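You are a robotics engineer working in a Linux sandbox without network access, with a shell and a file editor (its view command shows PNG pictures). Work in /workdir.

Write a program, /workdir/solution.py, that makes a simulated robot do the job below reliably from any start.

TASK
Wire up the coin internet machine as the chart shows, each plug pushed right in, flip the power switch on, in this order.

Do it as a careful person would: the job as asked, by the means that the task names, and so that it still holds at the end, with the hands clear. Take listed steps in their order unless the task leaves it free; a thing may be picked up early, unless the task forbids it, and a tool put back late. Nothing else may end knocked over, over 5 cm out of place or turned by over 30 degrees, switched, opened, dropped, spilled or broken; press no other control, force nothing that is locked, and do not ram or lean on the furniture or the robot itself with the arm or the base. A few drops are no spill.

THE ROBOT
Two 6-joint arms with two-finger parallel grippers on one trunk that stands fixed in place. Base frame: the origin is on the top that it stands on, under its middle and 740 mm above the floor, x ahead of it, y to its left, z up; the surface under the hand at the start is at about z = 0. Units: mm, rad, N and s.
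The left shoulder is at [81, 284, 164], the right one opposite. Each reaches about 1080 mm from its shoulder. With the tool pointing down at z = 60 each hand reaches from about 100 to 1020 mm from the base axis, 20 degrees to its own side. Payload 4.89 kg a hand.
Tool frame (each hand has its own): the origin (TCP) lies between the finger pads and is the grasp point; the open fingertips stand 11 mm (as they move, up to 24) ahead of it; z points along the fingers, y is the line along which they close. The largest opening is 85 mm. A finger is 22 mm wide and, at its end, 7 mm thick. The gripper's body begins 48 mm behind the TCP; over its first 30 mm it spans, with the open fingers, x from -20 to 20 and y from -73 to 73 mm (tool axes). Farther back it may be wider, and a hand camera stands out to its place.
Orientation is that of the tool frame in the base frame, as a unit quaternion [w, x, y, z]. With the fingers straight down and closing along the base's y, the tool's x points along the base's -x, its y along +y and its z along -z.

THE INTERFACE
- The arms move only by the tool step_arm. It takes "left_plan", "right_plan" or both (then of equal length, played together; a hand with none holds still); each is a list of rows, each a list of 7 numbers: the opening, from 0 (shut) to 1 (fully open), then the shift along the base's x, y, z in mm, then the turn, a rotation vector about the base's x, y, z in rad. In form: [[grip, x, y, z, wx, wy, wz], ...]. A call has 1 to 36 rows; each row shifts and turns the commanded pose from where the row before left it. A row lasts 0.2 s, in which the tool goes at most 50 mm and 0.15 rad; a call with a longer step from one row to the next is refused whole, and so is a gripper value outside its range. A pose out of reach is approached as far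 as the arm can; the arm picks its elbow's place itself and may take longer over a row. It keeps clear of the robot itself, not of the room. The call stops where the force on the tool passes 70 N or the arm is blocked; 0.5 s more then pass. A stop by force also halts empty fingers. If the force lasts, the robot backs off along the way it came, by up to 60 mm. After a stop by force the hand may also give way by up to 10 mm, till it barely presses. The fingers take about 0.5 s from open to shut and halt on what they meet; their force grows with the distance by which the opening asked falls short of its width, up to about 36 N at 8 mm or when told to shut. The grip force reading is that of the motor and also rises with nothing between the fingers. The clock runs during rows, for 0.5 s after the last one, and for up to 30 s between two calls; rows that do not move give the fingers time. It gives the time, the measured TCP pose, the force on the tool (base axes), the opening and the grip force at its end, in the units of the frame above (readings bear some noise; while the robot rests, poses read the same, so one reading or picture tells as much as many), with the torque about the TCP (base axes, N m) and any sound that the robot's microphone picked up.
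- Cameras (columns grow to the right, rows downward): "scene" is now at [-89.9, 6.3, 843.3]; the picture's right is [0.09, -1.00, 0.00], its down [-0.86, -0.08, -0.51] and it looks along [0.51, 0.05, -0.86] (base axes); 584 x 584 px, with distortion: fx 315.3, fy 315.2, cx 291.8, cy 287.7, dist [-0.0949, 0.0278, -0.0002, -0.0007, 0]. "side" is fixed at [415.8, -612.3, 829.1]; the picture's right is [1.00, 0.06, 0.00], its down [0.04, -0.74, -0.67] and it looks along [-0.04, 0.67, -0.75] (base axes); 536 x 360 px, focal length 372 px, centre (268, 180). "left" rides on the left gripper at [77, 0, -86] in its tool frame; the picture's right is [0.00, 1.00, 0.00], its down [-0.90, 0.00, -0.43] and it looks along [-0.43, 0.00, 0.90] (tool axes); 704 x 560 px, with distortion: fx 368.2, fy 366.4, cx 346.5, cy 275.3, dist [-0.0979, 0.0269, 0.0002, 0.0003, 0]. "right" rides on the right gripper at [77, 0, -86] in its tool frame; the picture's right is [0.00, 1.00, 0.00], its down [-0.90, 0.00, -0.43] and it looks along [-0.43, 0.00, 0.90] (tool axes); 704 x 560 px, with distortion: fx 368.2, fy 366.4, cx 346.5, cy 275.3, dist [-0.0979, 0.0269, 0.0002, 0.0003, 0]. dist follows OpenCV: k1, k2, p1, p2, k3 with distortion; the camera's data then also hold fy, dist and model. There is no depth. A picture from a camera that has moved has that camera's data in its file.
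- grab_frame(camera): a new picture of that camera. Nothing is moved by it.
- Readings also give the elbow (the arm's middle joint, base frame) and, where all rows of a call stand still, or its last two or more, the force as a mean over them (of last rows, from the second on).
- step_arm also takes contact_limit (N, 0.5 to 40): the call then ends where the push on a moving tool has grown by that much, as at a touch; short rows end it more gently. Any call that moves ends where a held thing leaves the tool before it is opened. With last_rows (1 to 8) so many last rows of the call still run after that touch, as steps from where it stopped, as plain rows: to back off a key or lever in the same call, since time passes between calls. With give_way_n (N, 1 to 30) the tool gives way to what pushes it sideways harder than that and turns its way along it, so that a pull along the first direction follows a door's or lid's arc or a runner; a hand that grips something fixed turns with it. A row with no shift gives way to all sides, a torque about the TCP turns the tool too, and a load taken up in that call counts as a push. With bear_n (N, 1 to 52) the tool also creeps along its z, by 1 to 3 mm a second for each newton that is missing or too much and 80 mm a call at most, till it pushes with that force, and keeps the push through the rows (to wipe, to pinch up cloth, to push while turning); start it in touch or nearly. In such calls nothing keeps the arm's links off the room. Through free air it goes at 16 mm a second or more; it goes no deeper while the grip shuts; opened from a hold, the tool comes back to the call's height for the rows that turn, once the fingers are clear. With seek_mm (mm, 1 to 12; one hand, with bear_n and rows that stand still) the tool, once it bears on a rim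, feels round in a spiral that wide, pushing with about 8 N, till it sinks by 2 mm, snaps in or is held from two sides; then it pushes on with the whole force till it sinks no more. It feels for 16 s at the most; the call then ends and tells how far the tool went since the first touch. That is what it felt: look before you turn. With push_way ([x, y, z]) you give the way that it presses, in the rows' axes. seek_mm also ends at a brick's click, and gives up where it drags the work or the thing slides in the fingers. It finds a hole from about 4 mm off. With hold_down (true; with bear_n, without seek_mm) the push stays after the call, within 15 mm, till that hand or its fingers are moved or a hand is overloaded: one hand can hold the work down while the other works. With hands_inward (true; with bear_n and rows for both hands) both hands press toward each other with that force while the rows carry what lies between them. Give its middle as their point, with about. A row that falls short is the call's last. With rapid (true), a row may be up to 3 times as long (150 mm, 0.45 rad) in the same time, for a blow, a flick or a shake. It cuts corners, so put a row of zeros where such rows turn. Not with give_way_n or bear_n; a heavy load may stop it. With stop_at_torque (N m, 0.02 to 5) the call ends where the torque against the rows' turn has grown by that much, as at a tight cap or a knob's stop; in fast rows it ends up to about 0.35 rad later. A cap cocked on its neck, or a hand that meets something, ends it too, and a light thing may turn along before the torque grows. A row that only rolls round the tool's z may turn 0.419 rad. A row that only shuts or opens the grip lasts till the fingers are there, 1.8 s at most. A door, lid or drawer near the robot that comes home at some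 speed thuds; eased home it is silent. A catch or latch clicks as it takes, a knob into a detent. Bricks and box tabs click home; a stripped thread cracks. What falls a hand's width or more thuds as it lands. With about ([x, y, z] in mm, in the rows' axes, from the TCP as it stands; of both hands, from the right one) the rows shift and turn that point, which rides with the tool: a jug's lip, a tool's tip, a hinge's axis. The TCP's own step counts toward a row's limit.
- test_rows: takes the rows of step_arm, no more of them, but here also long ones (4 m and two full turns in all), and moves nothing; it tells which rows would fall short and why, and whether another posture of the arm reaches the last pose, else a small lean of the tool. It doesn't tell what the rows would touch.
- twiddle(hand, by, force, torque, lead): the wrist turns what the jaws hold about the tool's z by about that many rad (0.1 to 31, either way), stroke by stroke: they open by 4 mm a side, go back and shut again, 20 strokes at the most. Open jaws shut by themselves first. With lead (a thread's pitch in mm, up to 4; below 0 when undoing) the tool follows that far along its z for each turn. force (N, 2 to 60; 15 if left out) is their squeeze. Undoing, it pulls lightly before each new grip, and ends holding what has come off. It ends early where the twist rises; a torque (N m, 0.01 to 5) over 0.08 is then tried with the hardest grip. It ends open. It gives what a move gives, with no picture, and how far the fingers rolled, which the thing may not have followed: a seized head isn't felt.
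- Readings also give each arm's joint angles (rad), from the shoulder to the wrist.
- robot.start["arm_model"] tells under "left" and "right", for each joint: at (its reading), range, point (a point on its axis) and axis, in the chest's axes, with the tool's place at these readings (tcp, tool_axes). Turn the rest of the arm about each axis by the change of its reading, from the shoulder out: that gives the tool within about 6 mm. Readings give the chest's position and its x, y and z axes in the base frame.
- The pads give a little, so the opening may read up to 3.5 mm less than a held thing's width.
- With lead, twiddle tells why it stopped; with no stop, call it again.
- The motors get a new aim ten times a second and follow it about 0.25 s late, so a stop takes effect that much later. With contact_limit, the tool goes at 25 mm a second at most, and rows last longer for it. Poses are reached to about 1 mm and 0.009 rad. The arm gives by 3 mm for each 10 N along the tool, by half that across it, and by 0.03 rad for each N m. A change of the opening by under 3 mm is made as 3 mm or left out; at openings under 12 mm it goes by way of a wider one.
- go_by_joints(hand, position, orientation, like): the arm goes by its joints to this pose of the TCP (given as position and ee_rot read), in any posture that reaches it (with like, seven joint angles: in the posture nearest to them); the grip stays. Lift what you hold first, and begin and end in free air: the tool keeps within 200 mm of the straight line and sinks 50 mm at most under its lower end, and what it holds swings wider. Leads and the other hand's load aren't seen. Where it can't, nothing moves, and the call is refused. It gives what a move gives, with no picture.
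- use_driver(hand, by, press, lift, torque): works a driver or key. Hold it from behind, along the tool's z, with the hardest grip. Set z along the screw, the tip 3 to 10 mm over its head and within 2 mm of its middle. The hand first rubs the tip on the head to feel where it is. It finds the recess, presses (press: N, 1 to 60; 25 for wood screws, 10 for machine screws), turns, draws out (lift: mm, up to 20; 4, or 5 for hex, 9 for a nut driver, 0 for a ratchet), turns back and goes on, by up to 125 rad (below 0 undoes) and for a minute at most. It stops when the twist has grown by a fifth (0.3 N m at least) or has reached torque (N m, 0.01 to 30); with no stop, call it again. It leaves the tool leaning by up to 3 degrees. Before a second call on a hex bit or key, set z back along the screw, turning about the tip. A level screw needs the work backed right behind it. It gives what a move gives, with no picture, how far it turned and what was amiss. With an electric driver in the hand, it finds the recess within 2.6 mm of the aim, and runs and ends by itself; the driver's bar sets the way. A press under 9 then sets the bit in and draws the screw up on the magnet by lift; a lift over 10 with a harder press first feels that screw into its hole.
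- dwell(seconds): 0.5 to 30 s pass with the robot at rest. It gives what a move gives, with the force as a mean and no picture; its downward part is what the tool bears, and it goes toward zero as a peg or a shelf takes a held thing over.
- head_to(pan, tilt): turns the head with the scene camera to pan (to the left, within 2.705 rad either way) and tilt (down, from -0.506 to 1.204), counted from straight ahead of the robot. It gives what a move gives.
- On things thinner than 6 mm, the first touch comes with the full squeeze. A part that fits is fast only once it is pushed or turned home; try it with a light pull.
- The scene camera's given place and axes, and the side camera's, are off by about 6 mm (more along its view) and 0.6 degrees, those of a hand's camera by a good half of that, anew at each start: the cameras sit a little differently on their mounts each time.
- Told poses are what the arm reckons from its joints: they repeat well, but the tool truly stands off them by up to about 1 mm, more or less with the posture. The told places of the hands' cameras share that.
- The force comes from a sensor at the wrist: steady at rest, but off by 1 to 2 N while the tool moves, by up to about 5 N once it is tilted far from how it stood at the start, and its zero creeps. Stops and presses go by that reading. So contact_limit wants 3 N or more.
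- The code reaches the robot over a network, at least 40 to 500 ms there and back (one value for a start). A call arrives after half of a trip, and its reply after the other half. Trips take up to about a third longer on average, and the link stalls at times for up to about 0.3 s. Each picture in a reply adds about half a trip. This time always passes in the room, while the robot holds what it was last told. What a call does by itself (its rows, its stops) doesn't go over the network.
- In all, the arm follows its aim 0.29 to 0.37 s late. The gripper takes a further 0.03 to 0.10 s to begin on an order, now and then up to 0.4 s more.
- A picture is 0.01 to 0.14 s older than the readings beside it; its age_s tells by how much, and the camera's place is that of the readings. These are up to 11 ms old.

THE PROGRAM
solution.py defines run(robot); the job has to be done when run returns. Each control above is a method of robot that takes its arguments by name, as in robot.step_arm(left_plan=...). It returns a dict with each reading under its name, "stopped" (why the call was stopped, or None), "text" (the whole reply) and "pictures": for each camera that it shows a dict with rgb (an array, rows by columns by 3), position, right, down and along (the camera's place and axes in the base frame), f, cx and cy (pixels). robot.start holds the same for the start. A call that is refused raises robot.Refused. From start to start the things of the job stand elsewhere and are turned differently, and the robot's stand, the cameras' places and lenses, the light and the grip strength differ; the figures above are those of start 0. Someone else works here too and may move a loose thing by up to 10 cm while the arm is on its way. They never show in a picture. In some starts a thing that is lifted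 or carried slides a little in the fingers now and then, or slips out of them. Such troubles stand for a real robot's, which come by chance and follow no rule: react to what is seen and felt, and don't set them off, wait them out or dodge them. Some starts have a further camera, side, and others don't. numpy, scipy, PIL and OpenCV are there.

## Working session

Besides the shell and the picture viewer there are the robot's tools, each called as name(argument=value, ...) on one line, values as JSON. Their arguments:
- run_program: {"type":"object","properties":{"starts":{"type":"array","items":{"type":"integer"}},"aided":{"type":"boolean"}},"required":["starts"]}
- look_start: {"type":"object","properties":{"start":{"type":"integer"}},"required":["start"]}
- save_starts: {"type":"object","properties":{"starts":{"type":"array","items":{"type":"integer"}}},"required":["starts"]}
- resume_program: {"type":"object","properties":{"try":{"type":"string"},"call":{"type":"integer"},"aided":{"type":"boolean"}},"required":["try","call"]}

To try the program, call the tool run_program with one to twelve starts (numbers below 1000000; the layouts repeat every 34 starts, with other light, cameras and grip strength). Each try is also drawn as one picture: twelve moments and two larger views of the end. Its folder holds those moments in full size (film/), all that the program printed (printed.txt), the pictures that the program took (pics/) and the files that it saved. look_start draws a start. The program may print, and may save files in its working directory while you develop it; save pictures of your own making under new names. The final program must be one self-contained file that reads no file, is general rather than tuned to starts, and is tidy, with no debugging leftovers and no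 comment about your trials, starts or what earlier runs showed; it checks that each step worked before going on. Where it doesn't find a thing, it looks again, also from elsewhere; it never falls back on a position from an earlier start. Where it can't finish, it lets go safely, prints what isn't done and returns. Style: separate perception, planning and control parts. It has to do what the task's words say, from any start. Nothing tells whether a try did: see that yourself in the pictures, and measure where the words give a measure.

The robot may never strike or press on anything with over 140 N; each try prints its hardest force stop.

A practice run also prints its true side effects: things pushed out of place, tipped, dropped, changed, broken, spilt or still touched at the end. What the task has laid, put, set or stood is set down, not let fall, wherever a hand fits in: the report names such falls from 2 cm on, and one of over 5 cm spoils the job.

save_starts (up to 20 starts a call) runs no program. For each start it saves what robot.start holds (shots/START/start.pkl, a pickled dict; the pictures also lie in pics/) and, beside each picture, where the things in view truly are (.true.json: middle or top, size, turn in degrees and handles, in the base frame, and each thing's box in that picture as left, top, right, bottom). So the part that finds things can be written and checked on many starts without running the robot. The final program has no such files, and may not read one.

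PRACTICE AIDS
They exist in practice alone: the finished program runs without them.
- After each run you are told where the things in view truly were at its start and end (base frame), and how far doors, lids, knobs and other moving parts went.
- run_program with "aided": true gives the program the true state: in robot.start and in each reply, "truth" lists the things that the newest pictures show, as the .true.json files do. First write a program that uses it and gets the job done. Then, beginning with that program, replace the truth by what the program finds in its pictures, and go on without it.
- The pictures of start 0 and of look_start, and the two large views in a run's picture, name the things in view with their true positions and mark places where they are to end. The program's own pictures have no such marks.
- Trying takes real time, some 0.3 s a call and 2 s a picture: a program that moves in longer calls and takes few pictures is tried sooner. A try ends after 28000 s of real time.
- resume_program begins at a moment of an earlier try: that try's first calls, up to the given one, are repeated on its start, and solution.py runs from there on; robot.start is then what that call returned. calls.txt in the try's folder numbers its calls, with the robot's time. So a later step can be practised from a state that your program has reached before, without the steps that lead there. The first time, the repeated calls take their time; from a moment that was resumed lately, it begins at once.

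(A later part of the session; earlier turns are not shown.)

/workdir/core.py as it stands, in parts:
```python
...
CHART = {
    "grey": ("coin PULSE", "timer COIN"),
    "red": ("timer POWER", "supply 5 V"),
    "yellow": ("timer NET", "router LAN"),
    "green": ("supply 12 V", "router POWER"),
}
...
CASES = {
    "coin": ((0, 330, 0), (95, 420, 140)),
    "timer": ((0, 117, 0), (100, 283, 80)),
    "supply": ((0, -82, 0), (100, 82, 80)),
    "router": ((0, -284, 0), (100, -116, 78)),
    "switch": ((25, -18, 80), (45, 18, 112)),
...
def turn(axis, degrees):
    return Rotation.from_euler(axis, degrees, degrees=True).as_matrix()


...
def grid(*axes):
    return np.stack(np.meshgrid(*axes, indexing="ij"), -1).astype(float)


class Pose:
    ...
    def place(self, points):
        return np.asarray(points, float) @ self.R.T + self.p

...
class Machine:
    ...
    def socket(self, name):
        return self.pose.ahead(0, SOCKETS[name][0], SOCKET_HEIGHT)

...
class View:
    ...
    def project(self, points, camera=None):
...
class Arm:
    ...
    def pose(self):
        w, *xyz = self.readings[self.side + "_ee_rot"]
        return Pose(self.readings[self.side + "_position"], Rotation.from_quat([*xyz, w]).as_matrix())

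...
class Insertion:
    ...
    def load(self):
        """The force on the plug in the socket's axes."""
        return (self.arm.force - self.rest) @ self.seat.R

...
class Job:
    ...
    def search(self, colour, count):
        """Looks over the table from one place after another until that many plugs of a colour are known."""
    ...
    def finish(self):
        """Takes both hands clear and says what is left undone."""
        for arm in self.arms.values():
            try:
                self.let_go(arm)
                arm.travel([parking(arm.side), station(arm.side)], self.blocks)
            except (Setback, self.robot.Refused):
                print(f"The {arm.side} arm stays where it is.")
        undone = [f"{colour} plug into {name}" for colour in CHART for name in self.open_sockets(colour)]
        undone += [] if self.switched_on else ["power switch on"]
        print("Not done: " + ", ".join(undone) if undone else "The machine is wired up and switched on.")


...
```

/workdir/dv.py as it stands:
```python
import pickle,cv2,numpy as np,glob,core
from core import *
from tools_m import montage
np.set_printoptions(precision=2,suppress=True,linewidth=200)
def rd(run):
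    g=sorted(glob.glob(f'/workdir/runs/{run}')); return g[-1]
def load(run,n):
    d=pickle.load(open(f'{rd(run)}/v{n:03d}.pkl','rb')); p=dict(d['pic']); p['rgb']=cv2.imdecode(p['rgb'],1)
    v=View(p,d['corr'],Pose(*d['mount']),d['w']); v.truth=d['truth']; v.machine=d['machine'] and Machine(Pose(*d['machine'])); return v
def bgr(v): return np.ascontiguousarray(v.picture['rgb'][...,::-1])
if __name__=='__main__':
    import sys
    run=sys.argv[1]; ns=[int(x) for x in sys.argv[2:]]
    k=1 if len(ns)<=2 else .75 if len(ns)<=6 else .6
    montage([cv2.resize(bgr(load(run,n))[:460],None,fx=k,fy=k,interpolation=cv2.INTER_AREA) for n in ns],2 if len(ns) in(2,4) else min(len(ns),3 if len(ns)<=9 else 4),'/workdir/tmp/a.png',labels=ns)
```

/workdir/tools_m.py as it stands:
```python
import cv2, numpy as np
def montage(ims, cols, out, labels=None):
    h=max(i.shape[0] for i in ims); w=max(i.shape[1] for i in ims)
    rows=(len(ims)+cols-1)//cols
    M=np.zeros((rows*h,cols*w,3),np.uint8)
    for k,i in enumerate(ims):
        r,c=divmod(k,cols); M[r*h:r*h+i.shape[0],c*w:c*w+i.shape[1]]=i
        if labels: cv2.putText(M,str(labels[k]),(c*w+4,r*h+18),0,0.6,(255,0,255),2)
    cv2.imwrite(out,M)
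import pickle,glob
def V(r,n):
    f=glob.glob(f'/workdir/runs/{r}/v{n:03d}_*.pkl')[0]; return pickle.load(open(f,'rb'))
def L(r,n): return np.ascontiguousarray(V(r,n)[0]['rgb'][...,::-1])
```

```bash
cd /workdir && grep -v "push \|nudge\|view\|held fit" runs/009_start27/log.txt | cut -c1-220 | sed -n 1,90p; python dv.py 009_start27 9 33 34 35 36 37 38 39 40
```

```text
   3.5 c4   rough machine [424.3 -63.6   0. ]
  14.9 c15  calib [-3.   0.8  0.6] [-3.7  2.6 -3.4] [429.2 -64.    0.1] 0.11
  28.6 c26  calib [0.5 1.  3.9] [-0.9  0.5  0.4] [428.3 -64.8   0. ] 0.13
  32.2 c29    loose grey [283. 200.] 10 ; grey [259. 327.] 11 ; red [227. 154.] 18 ; red [269.  21.] 16 ; yell [370. 173.] 3 ; yell [383. -67.] 2 ; gree [ 258. -122.] -34
  35.0 c32    loose grey [283. 199.] 10 ; grey [259. 327.] 11 ; red [227. 154.] 18 ; red [270.  21.] 16 ; yell [371. 172.] 2 ; yell [383. -67.] 2 ; gree [ 258. -122.] -35
  35.0 c33  GRASP grey [283.1 199.4   7. ] 10 -> timer COIN {'side': 'left', 'direct': True, 'lean': 15, 'slide': -2, 'gap': 1.8, 'opening': 28.0, 'flipped': False, 'cost': 0.0, 'spot': None}
  44.3 c40    took grey w 16.0 plug in tool [-2.8 -0.  21.9] F [0.1 0.  0.9]
  53.0 c42    hole [-0.  -0.5  0.3]
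  61.7 c48    enters (0, 0) True
  70.3 c54     step: left_ heard: snap
  83.5 c64    loose grey [265. 326.] 46 ; red [270.  21.] 16 ; red [228. 154.] 17 ; yell [372. 172.] -178 ; yell [383. -67.] 2 ; gree [ 258. -122.] -35
  83.5 c65     test: left_ left hand would fall short: row 2, 3, 4, 5, 6, 7 (row 2: the arm would meet the robot's body; short by 39.0 mm and 0.0 rad; another posture of the arm reaches the last po
  83.5 c66     test: left_ left hand would fall short: row 4, 5, 6, 7, 8, 9 (row 4: the arm would meet the robot's body; short by 39.0 mm and 0.0 rad; another posture of the arm reaches the last po
  83.5 c67     test: left_ left hand would fall short: row 4, 5, 6, 7, 8, 9 (row 4: the arm would meet the robot's body; short by 39.0 mm and 0.0 rad; another posture of the arm reaches the last po
  83.5 c68     test: left_ left hand would fall short: row 3, 4, 5, 6, 7, 8, 9, 10, 11, 12, 13 (row 3: joint 6 at its end (1 is at the shoulder); short by 10.0 mm and 0.733 rad; another posture of 
  83.5 c69     test: left_ left hand would fall short: row 5, 6, 7, 8, 9, 10 (row 5: the arm would meet the robot's body; short by 39.0 mm and 0.0 rad; another posture of the arm reaches the last p
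  83.5 c70     test: left_ left hand would fall short: row 3, 4, 5, 6, 7, 8 (row 3: the arm would meet the robot's body; short by 39.0 mm and 0.0 rad; another posture of the arm reaches the last po
  83.5 c71     test: left_ left hand would fall short: row 2, 3, 4, 5 (row 2: the arm would meet the robot's body; short by 30.0 mm and 0.0 rad; another posture of the arm reaches the last pose)
  83.5 c72     test: left_ left hand would fall short: row 4, 5, 6, 7 (row 4: the arm would meet the robot's body; short by 30.0 mm and 0.0 rad; another posture of the arm reaches the last pose)
  83.5 c73     test: left_ left hand would fall short: row 4, 5, 6, 7 (row 4: the arm would meet the robot's body; short by 30.0 mm and 0.0 rad; another posture of the arm reaches the last pose)
  83.5 c74     test: left_ left hand would fall short: row 3, 4, 5, 6, 7, 8, 9, 10, 11 (row 3: joint 6 at its end (1 is at the shoulder); short by 10.0 mm and 0.733 rad; another posture of the arm 
  83.5 c75     test: left_ left hand would fall short: row 5, 6, 7, 8 (row 5: the arm would meet the robot's body; short by 30.0 mm and 0.0 rad; another posture of the arm reaches the last pose)
  83.5 c76     test: left_ left hand would fall short: row 3, 4, 5, 6 (row 3: the arm would meet the robot's body; short by 30.0 mm and 0.0 rad; another posture of the arm reaches the last pose)
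  83.5 c77     test: left_ left hand would fall short: row 2, 3, 4, 5, 6, 7, 8, 9 (row 2: the arm would meet the robot's body; short by 45.0 mm and 0.0 rad; another posture of the arm reaches the l
  83.5 c78     test: left_ left hand would fall short: row 4, 5, 6, 7, 8, 9, 10, 11 (row 4: the arm would meet the robot's body; short by 45.0 mm and 0.0 rad; another posture of the arm reaches the
  83.5 c79     test: left_ left hand would fall short: row 4, 5, 6, 7, 8, 9, 10, 11 (row 4: the arm would meet the robot's body; short by 45.0 mm and 0.0 rad; another posture of the arm reaches the
  83.5 c80     test: left_ left hand would fall short: row 3, 4, 5, 6, 7, 8, 9, 10, 11, 12, 13 (row 3: joint 6 at its end (1 is at the shoulder); short by 11.0 mm and 0.716 rad; another posture of 
  83.5 c81     test: left_ left hand would fall short: row 5, 6, 7, 8, 9, 10, 11, 12 (row 5: the arm would meet the robot's body; short by 45.0 mm and 0.0 rad; another posture of the arm reaches th
  83.5 c82     test: left_ left hand would fall short: row 3, 4, 5, 6, 7, 8, 9, 10 (row 3: the arm would meet the robot's body; short by 45.0 mm and 0.0 rad; another posture of the arm reaches the 
  83.5 c83     test: left_ left hand would fall short: row 1, 2, 3, 4, 5, 6, 7, 8, 9 (row 1: the arm would meet the robot's body; short by 4.0 mm and 0.017 rad; another posture of the arm reaches t
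  83.5 c84     test: left_ left hand would fall short: row 3, 4, 5, 6, 7, 8, 9, 10, 11 (row 3: the arm would meet the robot's body; short by 3.0 mm and 0.0 rad; another posture of the arm reaches t
  83.5 c85     test: left_ left hand would fall short: row 3, 4, 5, 6, 7, 8, 9, 10, 11 (row 3: the arm would meet the robot's body; short by 4.0 mm and 0.0 rad; another posture of the arm reaches t
  83.5 c86     test: left_ left hand would fall short: row 3, 4, 5, 6, 7, 8, 9, 10, 11, 12, 13 (row 3: joint 6 at its end (1 is at the shoulder); short by 11.0 mm and 0.698 rad; another posture of 
  83.5 c87     test: left_ left hand would fall short: row 4, 5, 6, 7, 8, 9, 10, 11, 12 (row 4: the arm would meet the robot's body; short by 4.0 mm and 0.0 rad; another posture of the arm reaches 
  83.5 c88     test: left_ left hand would fall short: row 3, 4, 5, 6, 7, 8, 9, 10 (row 3: the arm would meet the robot's body; short by 50.0 mm and 0.0 rad; another posture of the arm reaches the 
  83.5 c89     test: left_ left hand would fall short: row 2, 3, 4, 5 (row 2: the arm would meet the robot's body; short by 16.0 mm and 0.0 rad; another posture of the arm reaches the last pose)
  83.5 c90     test: left_ left hand would fall short: row 4, 5, 6, 7 (row 4: the arm would meet the robot's body; short by 16.0 mm and 0.0 rad; another posture of the arm reaches the last pose)
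  83.5 c91     test: left_ left hand would fall short: row 4, 5, 6, 7 (row 4: the arm would meet the robot's body; short by 16.0 mm and 0.0 rad; another posture of the arm reaches the last pose)
  83.5 c92     test: left_ left hand would fall short: row 3, 4, 5, 6, 7, 8, 9, 10, 11 (row 3: joint 6 at its end (1 is at the shoulder); short by 10.0 mm and 0.733 rad; another posture of the arm 
  83.5 c93     test: left_ left hand would fall short: row 5, 6, 7, 8 (row 5: the arm would meet the robot's body; short by 16.0 mm and 0.0 rad; another posture of the arm reaches the last pose)
  83.5 c94     test: left_ left hand would fall short: row 3, 4, 5, 6 (row 3: the arm would meet the robot's body; short by 16.0 mm and 0.0 rad; another posture of the arm reaches the last pose)
  83.5 c95     test: right right hand would fall short: row 7, 8, 9 (row 7: the arm would meet the other arm; short by 43.0 mm and 0.297 rad; no clear posture reaches the last pose from here; it do
  83.5 c96     test: right right hand would fall short: row 2, 3, 9, 10, 11 (row 2: the arm would meet the other arm; short by 37.0 mm and 0.035 rad; no clear posture reaches the last pose from her
  83.5 c97     test: right right hand would fall short: row 9, 10, 11 (row 9: the arm would meet the other arm; short by 43.0 mm and 0.297 rad; no clear posture reaches the last pose from here; it 
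  83.5 c98     test: right right hand would fall short: row 10, 11, 12 (row 10: the arm would meet the other arm; short by 43.0 mm and 0.297 rad; no clear posture reaches the last pose from here; i
  83.5 c99     test: right right hand would fall short: row 8, 9, 10 (row 8: the arm would meet the other arm; short by 43.0 mm and 0.297 rad; no clear posture reaches the last pose from here; it d
  83.5 c100    test: right right hand would fall short: row 7, 8, 9 (row 7: the arm would meet the other arm; short by 84.0 mm and 0.559 rad; no clear posture reaches the last pose from here; it do
  83.5 c101    test: right right hand would fall short: row 2, 3, 9, 10, 11 (row 2: the arm would meet the other arm; short by 67.0 mm and 0.07 rad; no clear posture reaches the last pose from here
  83.5 c102    test: right right hand would fall short: row 9, 10, 11 (row 9: the arm would meet the other arm; short by 84.0 mm and 0.559 rad; no clear posture reaches the last pose from here; it 
  83.5 c103    test: right right hand would fall short: row 10, 11, 12 (row 10: the arm would meet the other arm; short by 84.0 mm and 0.559 rad; no clear posture reaches the last pose from here; i
  83.5 c104    test: right right hand would fall short: row 8, 9, 10 (row 8: the arm would meet the other arm; short by 84.0 mm and 0.559 rad; no clear posture reaches the last pose from here; it d
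  83.5 c105    test: right right hand would fall short: row 7, 8, 9 (row 7: the arm would meet the other arm; short by 16.0 mm and 0.105 rad; no clear posture reaches the last pose from here; it do
  83.5 c106    test: right right hand would fall short: row 9, 10, 11 (row 9: the arm would meet the other arm; short by 16.0 mm and 0.105 rad; no clear posture reaches the last pose from here; it 
  83.5 c107    test: right right hand would fall short: row 9, 10, 11 (row 9: the arm would meet the other arm; short by 16.0 mm and 0.105 rad; no clear posture reaches the last pose from here; it 
  83.5 c108    test: right right hand would fall short: row 3, 4, 5, 6, 7, 8, 9, 10, 11, 12, 13 (row 3: joint 6 at its end (1 is at the shoulder); short by 166.0 mm and 1.065 rad; no clear posture 
  83.5 c109    test: right right hand would fall short: row 10, 11, 12 (row 10: the arm would meet the other arm; short by 16.0 mm and 0.105 rad; no clear posture reaches the last pose from here; i
  83.5 c110    test: right right hand would fall short: row 8, 9, 10 (row 8: the arm would meet the other arm; short by 16.0 mm and 0.105 rad; no clear posture reaches the last pose from here; it d
  83.5 c111    test: right right hand would fall short: row 9 (row 9: the arm would meet the other arm; short by 35.0 mm and 0.0 rad; no clear posture reaches the last pose from here; it does with 
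  83.5 c112    test: right right hand would fall short: row 11 (row 11: the arm would meet the other arm; short by 35.0 mm and 0.0 rad; no clear posture reaches the last pose from here; it does wit
  83.5 c113    test: right right hand would fall short: row 11 (row 11: the arm would meet the other arm; short by 35.0 mm and 0.0 rad; no clear posture reaches the last pose from here; it does wit
  83.5 c114    test: right right hand would fall short: row 3, 4, 5, 6, 7, 8, 9, 10, 11, 13 (row 3: joint 6 at its end (1 is at the shoulder); short by 165.0 mm and 1.047 rad; no clear posture reac
  83.5 c115    test: right right hand would fall short: row 12 (row 12: the arm would meet the other arm; short by 35.0 mm and 0.0 rad; no clear posture reaches the last pose from here; it does wit
  83.5 c116    test: right right hand would fall short: row 10 (row 10: the arm would meet the other arm; short by 35.0 mm and 0.0 rad; no clear posture reaches the last pose from here; it does wit
  83.5 c117    test: right right hand would fall short: row 7, 8, 9 (row 7: the arm would meet the other arm; short by 113.0 mm and 0.785 rad; no clear posture reaches the last pose from here; it d
  83.5 c118    test: right right hand would fall short: row 2, 3, 9, 10, 11 (row 2: the arm would meet the other arm; short by 81.0 mm and 0.087 rad; no clear posture reaches the last pose from her
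  83.5 c119    test: right right hand would fall short: row 2, 3, 9, 10, 11 (row 2: the arm would meet the other arm; short by 34.0 mm and 0.035 rad; no clear posture reaches the last pose from her
  83.5 c120    test: right right hand would fall short: row 3, 4, 5, 6, 7, 8, 9, 10, 11, 12 (row 3: the arm would meet the other arm; short by 48.0 mm and 0.087 rad; no clear posture reaches the la
  83.5 c121    test: right right hand would fall short: row 8, 9, 10 (row 8: the arm would meet the other arm; short by 113.0 mm and 0.785 rad; no clear posture reaches the last pose from here; it 
  83.5 c122    test: left_ left hand would fall short: row 2, 3, 4, 5 (row 2: the arm would meet the robot's body; short by 6.0 mm and 0.0 rad; another posture of the arm reaches the last pose)
  83.5 c123    test: left_ left hand would fall short: row 4, 5, 6, 7 (row 4: the arm would meet the robot's body; short by 6.0 mm and 0.0 rad; another posture of the arm reaches the last pose)
  83.5 c124    test: left_ left hand would fall short: row 4, 5, 6, 7 (row 4: the arm would meet the robot's body; short by 6.0 mm and 0.0 rad; another posture of the arm reaches the last pose)
  83.5 c125    test: left_ left hand would fall short: row 3, 4, 5, 6, 7, 8, 9, 10, 11 (row 3: joint 6 at its end (1 is at the shoulder); short by 9.0 mm and 0.768 rad; another posture of the arm r
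  83.5 c126    test: left_ left hand would fall short: row 5, 6, 7, 8 (row 5: the arm would meet the robot's body; short by 6.0 mm and 0.0 rad; another posture of the arm reaches the last pose)
  83.5 c127    test: left_ left hand would fall short: row 3, 4, 5, 6 (row 3: the arm would meet the robot's body; short by 6.0 mm and 0.0 rad; another posture of the arm reaches the last pose)
  83.5 c128    test: left_ left hand would fall short: row 2, 3, 4, 5 (row 2: the arm would meet the robot's body; short by 6.0 mm and 0.0 rad; another posture of the arm reaches the last pose)
  83.5 c129    test: left_ left hand would fall short: row 4, 5, 6, 7 (row 4: the arm would meet the robot's body; short by 6.0 mm and 0.0 rad; another posture of the arm reaches the last pose)
  83.5 c130    test: left_ left hand would fall short: row 4, 5, 6, 7 (row 4: the arm would meet the robot's body; short by 6.0 mm and 0.0 rad; another posture of the arm reaches the last pose)
  83.5 c131    test: left_ left hand would fall short: row 3, 4, 5, 6, 7, 8, 9, 10, 11 (row 3: joint 6 at its end (1 is at the shoulder); short by 9.0 mm and 0.768 rad; another posture of the arm r
  83.5 c132    test: left_ left hand would fall short: row 5, 6, 7, 8 (row 5: the arm would meet the robot's body; short by 6.0 mm and 0.0 rad; another posture of the arm reaches the last pose)
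  83.5 c133    test: left_ left hand would fall short: row 3, 4, 5, 6 (row 3: the arm would meet the robot's body; short by 6.0 mm and 0.0 rad; another posture of the arm reaches the last pose)
  83.5 c134    test: left_ left hand would fall short: row 2, 3, 4, 5 (row 2: the arm would meet the robot's body; short by 6.0 mm and 0.0 rad; another posture of the arm reaches the last pose)
  83.5 c135    test: left_ left hand would fall short: row 4, 5, 6, 7 (row 4: the arm would meet the robot's body; short by 6.0 mm and 0.0 rad; another posture of the arm reaches the last pose)
  83.5 c136    test: left_ left hand would fall short: row 4, 5, 6, 7 (row 4: the arm would meet the robot's body; short by 6.0 mm and 0.0 rad; another posture of the arm reaches the last pose)
  83.5 c137    test: left_ left hand would fall short: row 3, 4, 5, 6, 7, 8, 9, 10, 11 (row 3: joint 6 at its end (1 is at the shoulder); short by 9.0 mm and 0.768 rad; another posture of the arm r
  83.5 c138    test: left_ left hand would fall short: row 5, 6, 7, 8 (row 5: the arm would meet the robot's body; short by 6.0 mm and 0.0 rad; another posture of the arm reaches the last pose)
  83.5 c139    test: left_ left hand would fall short: row 3, 4, 5, 6 (row 3: the arm would meet the robot's body; short by 6.0 mm and 0.0 rad; another posture of the arm reaches the last pose)
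  83.5 c140 GRASP grey [265.1 326.    7. ] 46 -> coin PULSE {'side': 'left', 'direct': False, 'lean': -15, 'slide': -1.875, 'gap': 1.8, 'opening': 28.0, 'flipped': False, 'cost': 6.75, 'spot': array([313.7, 210. ,   7. ]
 110.3 c147   took grey w 16.0 plug in tool [-1.7  0.1 21.1] F [-0.1  0.6  0.9]
 126.9 c153   loose grey [321. 223.] -10 ; red [227. 154.] 18 ; red [269.  21.] 17 ; yell [371. 172.] 2 ; yell [383. -67.] 3 ; gree [ 258. -123.] -35
 126.9 c154 GRASP grey [321.4 222.9   7. ] -10 -> coin PULSE {'side': 'left', 'direct': True, 'lean': 15, 'slide': -2, 'gap': 1.8, 'opening': 28.0, 'flipped': False, 'cost': 0.0, 'spot': None}
```

View /workdir/tmp/a.png

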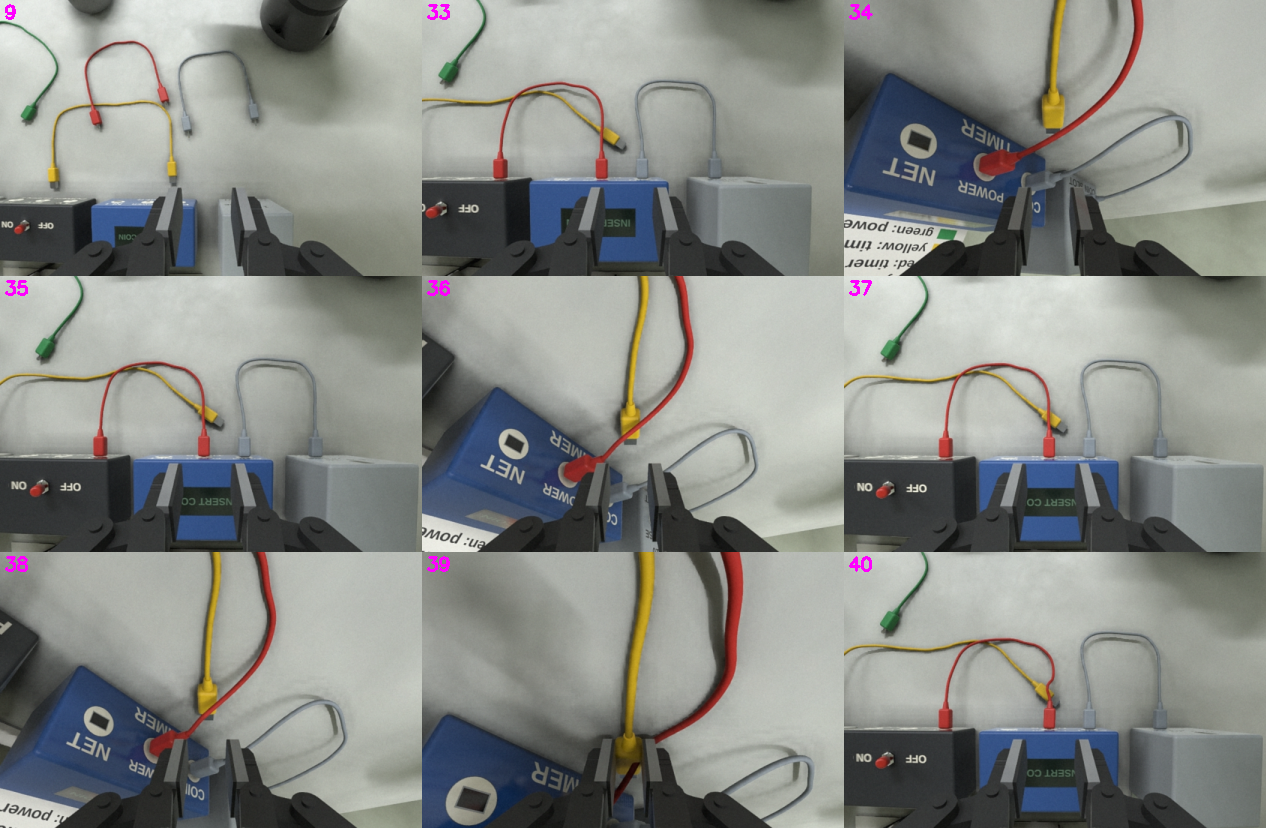

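```bash
cd /workdir && cat > lay.py <<'E'
import json,glob,numpy as np,cv2
from core import *
def truth(s):
    T={}
    for f in sorted(glob.glob(f'/workdir/shots/{s}/pics/*.true.json')):
        d=json.load(open(f)); L=d.get('things',d) if isinstance(d,dict) else d
        if isinstance(L,dict): L=[v for v in L.values() if isinstance(v,list)][0]
        for x in L: T[(x['name'],tuple(x['centre']))]=x
    return list(T.values())
COL=dict(grey=(120,120,120),red=(0,0,230),yellow=(0,190,230),green=(0,150,0))
if __name__=='__main__':
    k=0.25; W,H=int(1200*k),int(480*k)+8
    ims=[]
    for s in range(34):
        im=np.full((H,W,3),255,np.uint8); T=truth(s)
        px=lambda p:(int((600-p[1])*k*16),int((560-p[0])*k*16))
        sw=[x for x in T if x['name']=='power switch'][0]; m=Machine(Pose((sw['pivot'][0]-35,sw['pivot'][1],0)))
        for n in('coin','timer','supply','router'):
            lo,hi=CASES[n]; cv2.rectangle(im,px(m.pose.place(lo)),px(m.pose.place(hi)),(200,170,150),-1,cv2.LINE_AA,4)
        for c,ss in CHART.items():
            for n in ss: cv2.line(im,px(m.socket(n).p),px(m.socket(n).p+(40,0,0)),COL[c],2,cv2.LINE_AA,4)
        for y in(420,-420): cv2.circle(im,px((60,y)),int(70*k*16),(0,0,0),1,cv2.LINE_AA,4)
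        for x in T:
            c=x['name'].split()[0]
            if x['name'].endswith('plug'):
                d=turn('z',x['yaw']+90)[:,0]; p=np.array(x['centre']); cv2.line(im,px(p-14*d),px(p+20*d),COL[c],4,cv2.LINE_AA,4)
            if x['name'].endswith('lead'):
                cv2.polylines(im,[np.array([px(p) for p in x['corners']])],False,COL[c],1,cv2.LINE_AA,4)
        cv2.putText(im,str(s),(2,14),0,.5,(255,0,255),2); cv2.rectangle(im,(0,0),(W-1,H-1),(0,0,0)); ims.append(im)
    ims+=[np.full((H,W,3),255,np.uint8)]*1
    cv2.imwrite('tmp/a.png',np.vstack([np.hstack(ims[i:i+5]) for i in range(0,35,5)]))
E
python lay.py
```

```text
(no output)
```

View /workdir/tmp/a.png

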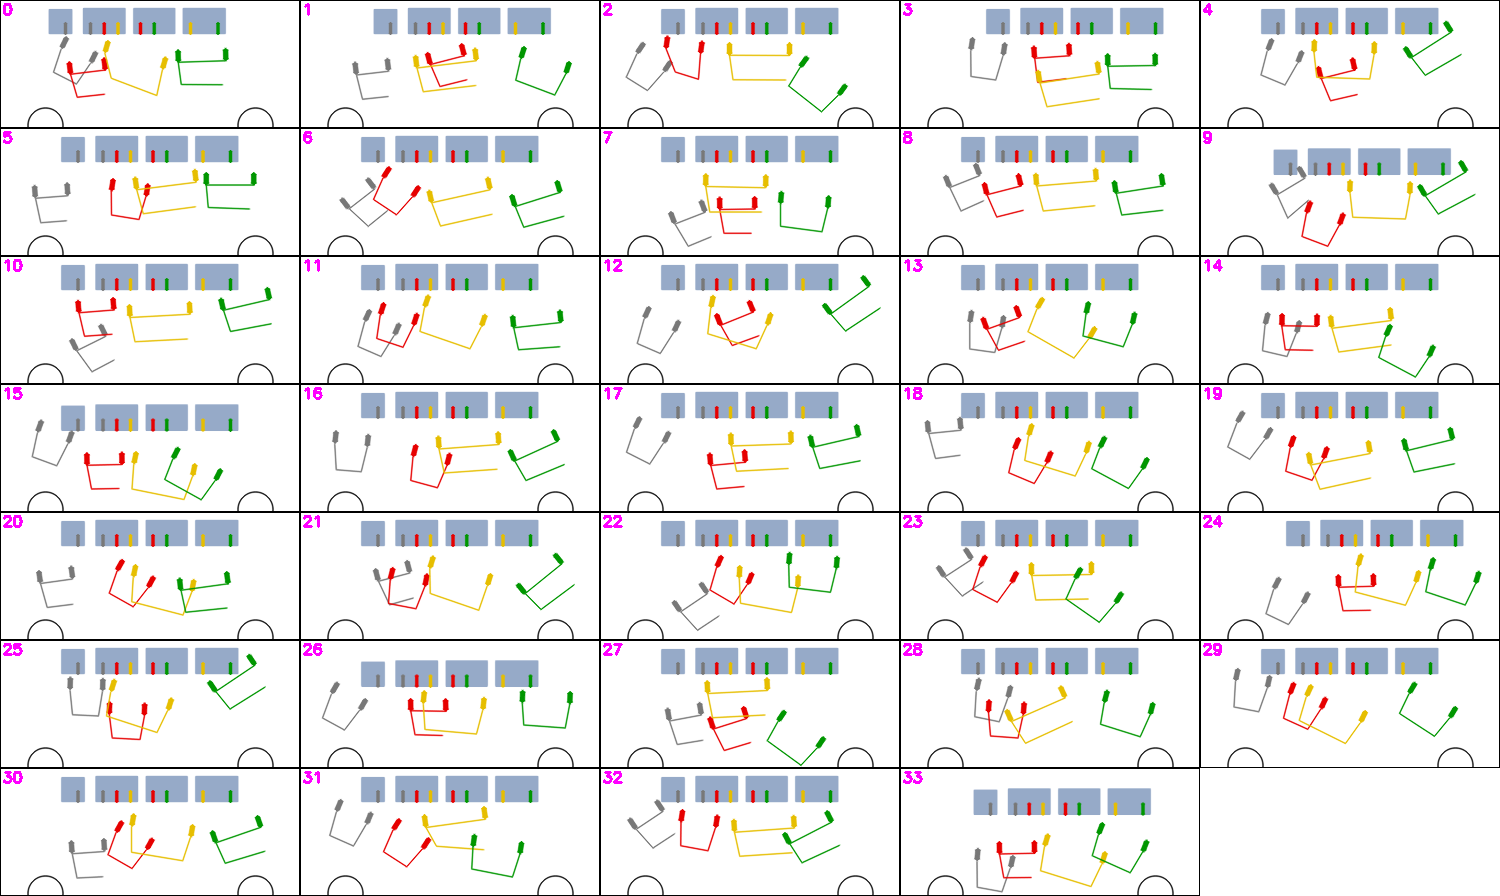

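View /workdir/shots/4/pics/000_scene.png

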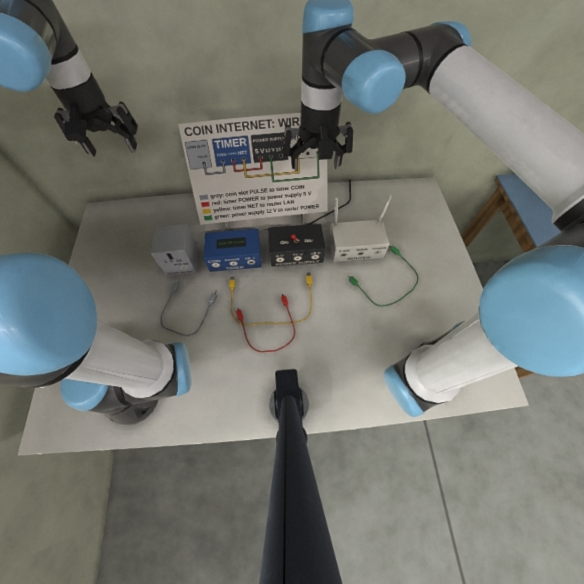

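```bash
cd /workdir && cat > prof.py <<'E'
import re,sys,glob
for f in sorted(sum((glob.glob(f'/workdir/runs/{a}/log.txt') for a in sys.argv[1:]),[])):
    cur=None;col='';n=0
    for l in open(f):
        m=re.search(r'GRASP (\w+).*-> (\w+ \w+)',l)
        if m: col=m.group(1)[:4]+' '+m.group(2)[-5:]
        m=re.search(r'push +([-\d.]+) short ([-\d.]+) depth ([-\d.]+) yz \[(.*?)\] F \[ *([-\d.]+)',l)
        if m:
            if cur is None: cur=[]
            if float(m.group(1))>0: cur.append('%s:%.0f%s'%(m.group(3),-float(m.group(5)),'S' if 'SNAP' in l else ''))
            elif cur: 
                n+=1
                if n<=8: print(f.split('/')[-2][4:],col,' '.join(cur[:13]))
                cur=None
E
python prof.py 008* 009_start4 009_start27 009_start2 009_start14; python - <<'E'
from lay import *
for s in range(34):
    for x in truth(s):
        if x['name'].endswith('plug') and (x['tilt']<88 or x['foot_top_z'][1]>16): print(s,x['name'],x['tilt'],x['foot_top_z'],end=' | ')
E
grep -h "held fit" runs/00[89]*/log.txt | grep -v "tilt90\|tilt89" | cut -c1-150 | head -20
```

```text
start0 grey PULSE 2.0:0 3.8:1 5.3:3 6.0:5 7.0:8 9.6:7 10.4:11 11.1:15 11.9:18 14.6:16 16.2:19S 16.2:25 16.3:30
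start0 grey  COIN 1.1:0 2.8:0 4.0:2 5.1:6 6.0:9 8.7:6 9.5:10 10.1:15 10.5:18 11.2:24 15.3:16S 15.3:24 15.3:30
start0 red ply 5 1.2:2 2.1:4 2.9:6 3.5:11 4.6:13 5.4:17 5.6:21 6.4:25 10.3:20S 10.3:25 10.3:31
start0 red POWER 1.0:2 2.2:4 3.5:8 4.0:11 5.3:15 5.8:18 6.4:22 9.5:18S 10.9:19 11.0:27 11.1:32
start0 yell r LAN 1.3:1 2.7:3 3.6:5 5.9:4 6.7:7 7.5:10 9.1:11 9.1:15 12.3:12S 13.1:16 13.2:23 13.3:30
start0 yell r NET 1.5:-0 3.0:3 3.4:4 4.5:7 6.8:6 7.9:11 8.4:14 9.6:16 13.6:10S 13.5:16 13.6:23 13.6:29
start0 gree ly 12 1.5:2 2.4:4 3.5:7 4.2:8 5.2:13 5.9:16 9.7:12S 10.5:14 10.5:20 10.3:26 10.5:31
start0 gree POWER 1.3:1 2.5:3 3.4:5 4.4:7 5.3:10 7.4:9 9.3:10S 10.0:15 10.0:19 10.0:26 10.2:32
start14 grey  COIN 0.5:0 2.6:0 4.6:0 6.5:-0 8.7:-0 10.7:0 10.7:7 10.7:14 10.7:20 10.7:26 10.6:28 10.7:35 10.8:40
start14 grey  COIN 0.7:1 2.8:0 4.7:1 6.7:1 8.3:4 10.1:2 12.1:2 14.1:1 16.8:1 17.5:5
start14 grey  COIN 1.7:0 3.5:0 5.8:0 7.5:1 9.3:1 11.7:1 13.8:0 15.5:0 17.4:1 17.3:7 17.4:13 17.4:20 17.4:25
start14 grey  COIN 1.4:1 3.4:1 5.1:0 7.1:1 9.3:1 11.0:0 13.1:1 15.0:0 17.2:1 17.6:6
start14 grey  COIN 1.2:0 3.4:0 5.2:0 7.3:0 9.3:0 11.3:0 13.2:1 15.4:0 17.0:1 17.4:5 17.4:10 17.3:16 17.3:22
start14 grey  COIN 1.1:-0 3.2:-0 5.1:-0 7.4:-0 8.2:2 9.1:2 12.8:2 14.4:2 16.2:2 17.5:6
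start14 grey  COIN 1.1:0 3.3:0 5.2:0 7.2:0 7.2:6 7.2:12 7.3:19 7.5:21 16.2:1 17.6:3
start14 grey  COIN 1.1:-0 3.1:0 5.2:0 7.1:0 7.5:4 8.3:7 11.6:3 13.8:3 16.5:2 17.6:4
start2 grey  COIN 1.1:0 3.1:0 5.3:1 7.0:0 9.2:1 9.9:3 9.9:10 9.9:16 9.7:21 9.7:28 9.8:34 9.8:37 11.8:39
start2 grey  COIN 1.1:-0 3.4:-0 5.4:-0 7.3:-0 9.2:0 11.4:0 13.1:0 15.3:0 17.4:0 17.7:6
start2 grey  COIN 2.1:0 3.3:-0 5.5:-0 7.3:0 8.2:3 11.2:0 13.3:0 15.3:0 17.3:0 17.5:6
start2 grey  COIN 1.4:0 3.5:0 5.5:1 7.6:1 9.3:1 11.2:1 12.9:1 14.9:1 16.9:1 17.6:5
start2 grey  COIN 0.9:0 2.9:1 5.2:1 6.9:1 8.9:1 11.2:1 12.8:0 14.5:0 16.7:2 17.5:5
start2 grey  COIN 1.5:-0 3.5:0 5.6:0 7.6:0 9.2:2 11.5:-0 13.3:-0 15.4:0 17.2:0 17.4:7 17.7:13
start2 grey  COIN 1.6:1 3.7:0 5.8:1 7.0:3 7.1:7 7.1:14 7.1:20 7.0:26 7.0:31 7.1:38 8.6:40 10.4:39 13.2:38
start2 grey  COIN 0.9:1 3.2:1 4.0:1 6.3:1 8.3:0 10.2:0 12.4:1 14.5:1 16.7:1 17.5:4
start27 grey  COIN 1.6:1 3.3:2 4.0:6 5.2:9 7.9:6 8.7:11 9.2:14 10.0:19 10.3:21 14.0:16S 14.6:22 14.7:26 14.8:33
start27 grey PULSE 1.7:-0 3.6:1 4.7:4 5.2:7 7.6:5 8.4:6 9.4:10 10.0:14 10.9:19 14.9:13S 14.9:18 14.9:26 14.9:32
start27 red ply 5 1.1:2 1.7:5 3.1:7 3.4:9 4.5:12 4.9:17 6.1:20 8.9:16S 9.8:19 9.8:26 9.8:31
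start27 red POWER 1.4:2 2.0:4 2.6:7 3.1:11 4.4:13 4.8:17 5.2:19 9.3:14S 10.0:19 10.0:24 10.0:30
start27 yell r LAN 1.4:0 2.5:4 4.6:4 5.9:5 6.8:8 7.6:10 9.6:11 11.8:10S 12.1:16 12.0:24 12.2:30
start4 grey  COIN 1.8:1 3.0:2 3.7:5 4.9:7 7.5:6 8.4:10 8.9:14 9.9:19 10.3:21 13.3:15S 14.2:20 14.2:26 14.4:32
start4 grey PULSE 1.5:-0 2.4:1 3.4:5 4.4:8 6.8:6 7.7:10 8.5:15 9.2:19 9.6:22 13.8:16S 13.9:21 13.8:28
start4 red ply 5 1.4:2 2.6:5 3.2:7 3.9:10 4.7:13 5.2:16 5.8:19 6.3:24 10.3:16S 10.3:23 10.4:30
start4 red POWER 1.2:3 2.1:4 3.3:7 4.8:9 5.3:11 5.9:15 9.6:10S 10.2:15 10.2:20 10.2:26 10.2:32
start4 yell r LAN 1.5:-0 2.9:3 3.8:4 5.3:5 7.0:6 8.4:6 9.2:13 12.0:10S 12.4:13 13.4:17 13.4:24 13.4:29
 255.8 c173   held fit red d [ 0.1 -0.2 -0. ] q0.90 TRUE d[ 0.3 -0.4  0.1] h-0 tilt91 z[32.0, 47.0]
 726.7 c546   held fit grey d [0.4 0.1 0. ] q0.71 TRUE d[-0.3  1.9 -0.4] h-0 tilt92 z[31.0, 47.0]
  94.6 c136   held fit grey d [ 0.6 -0.5  0. ] q0.68 TRUE d[-2.   0.2  2. ] h1 tilt80 z[-2.0, 21.0]
 628.3 c479   held fit grey d [ 1.2 -0.7  0. ] q0.57 TRUE d[0.3 0.1 4. ] h180 tilt92 z[3.0, 19.0]
 682.5 c507   held fit grey d [ 2.8 -0.   0. ] q0.68 TRUE d[-0.2 -0.3  4. ] h179 tilt87 z[3.0, 20.0]
 706.0 c521   held fit grey d [ 0.6 -0.4  0. ] q0.78 TRUE d[0.8 0.3 4. ] h-180 tilt92 z[3.0, 19.0]
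 419.5 c340   held fit yellow d [-0.3 -0.1  0. ] q0.71 TRUE d[-1.6  1.   4. ] h1 tilt74 z[-3.0, 25.0]
 488.8 c375   held fit yellow d [-5.  -0.9 -0. ] q0.70 TRUE d[ 6.9 -2.2 -4.6] h-5 tilt88 z[25.0, 43.0]
```

```bash
cd /workdir && ls runs/008_start0/*.pkl | wc -l; grep "view" runs/008_start0/log.txt | tail -14 | cut -c1-70; cat > tm.py <<'E'
from dv import *
import sys
def tmap(v):
    pts=grid(np.arange(560,130,-1.),np.arange(500,-500,-1.),[7])[:,:,0]
    px=v.project(pts).astype(np.float32); im=cv2.remap(bgr(v),px[...,0],px[...,1],cv2.INTER_LINEAR)
    for x in range(150,560,50): cv2.line(im,(0,560-x),(12,560-x),(255,0,255)); cv2.putText(im,str(x),(14,564-x),0,.35,(255,0,255))
    for y in range(-450,500,50): cv2.line(im,(500-y,420),(500-y,430),(255,0,255)); cv2.putText(im,str(y),(488-y,416),0,.35,(255,0,255))
    return im
if __name__=='__main__':
    cv2.imwrite('tmp/a.png',np.vstack([tmap(load(sys.argv[1],int(n))) for n in sys.argv[2:]]))
E
ls runs/008_start0 runs/008_start0/film | tail -22
```

```text
50
 354.6 c235 view 37 left [346.6 152.8  94.3] w 22.0 tool-told [0.1 0.6
 360.4 c239 view 38 left [358.7 158.4  27.9] w 16.0 tool-told [0.1 0.6
 366.7 c241 view 39 left [374.8 130.8  61.1] w 16.0 tool-told [0.1 0.1
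 404.3 c265 view 40 right [ 384.8 -110.3  235.5] w 28.0 tool-told [ 0.
 408.1 c269 view 41 right [ 314.7 -112.3   95.1] w 28.0 tool-told [-0.
 413.9 c273 view 42 right [ 326.2 -111.1   27.7] w 16.0 tool-told [-0.
 423.3 c275 view 43 right [381.9 -14.7  60.9] w 16.0 tool-told [-0.3 -
 454.8 c296 view 44 right [ 391.8 -302.2  235.3] w 28.0 tool-told [-0.
 459.2 c300 view 45 right [ 328.2 -283.7   95. ] w 28.0 tool-told [ 0.
 465.0 c304 view 46 right [ 336.2 -290.6   28.2] w 16.0 tool-told [ 0.
 471.8 c306 view 47 right [ 383.3 -269.9   61. ] w 16.0 tool-told [-0.
 507.8 c329 view 48 left [421.3 -14.6 202.1] w 28.0 tool-told [0.7 0.1
 543.6 c352 view 49 left [421.9 -14.3 201.5] w 28.0 tool-told [ 0.4 -0
 545.8 c355 view 50 left [423.2 -14.3 202.3] w 28.0 tool-told [0.  0.1
v043.pkl
v044.pkl
v045.pkl
v046.pkl
v047.pkl
v048.pkl
v049.pkl
v050.pkl

runs/008_start0/film:
00_0s.png
01_22s.png
02_48s.png
03_79s.png
04_103s.png
05_136s.png
06_178s.png
07_221s.png
08_275s.png
09_367s.png
10_455s.png
11_552s.png
```

```bash
cd /workdir && python tm.py 008_start0 40 44
```

```text
(no output)
```

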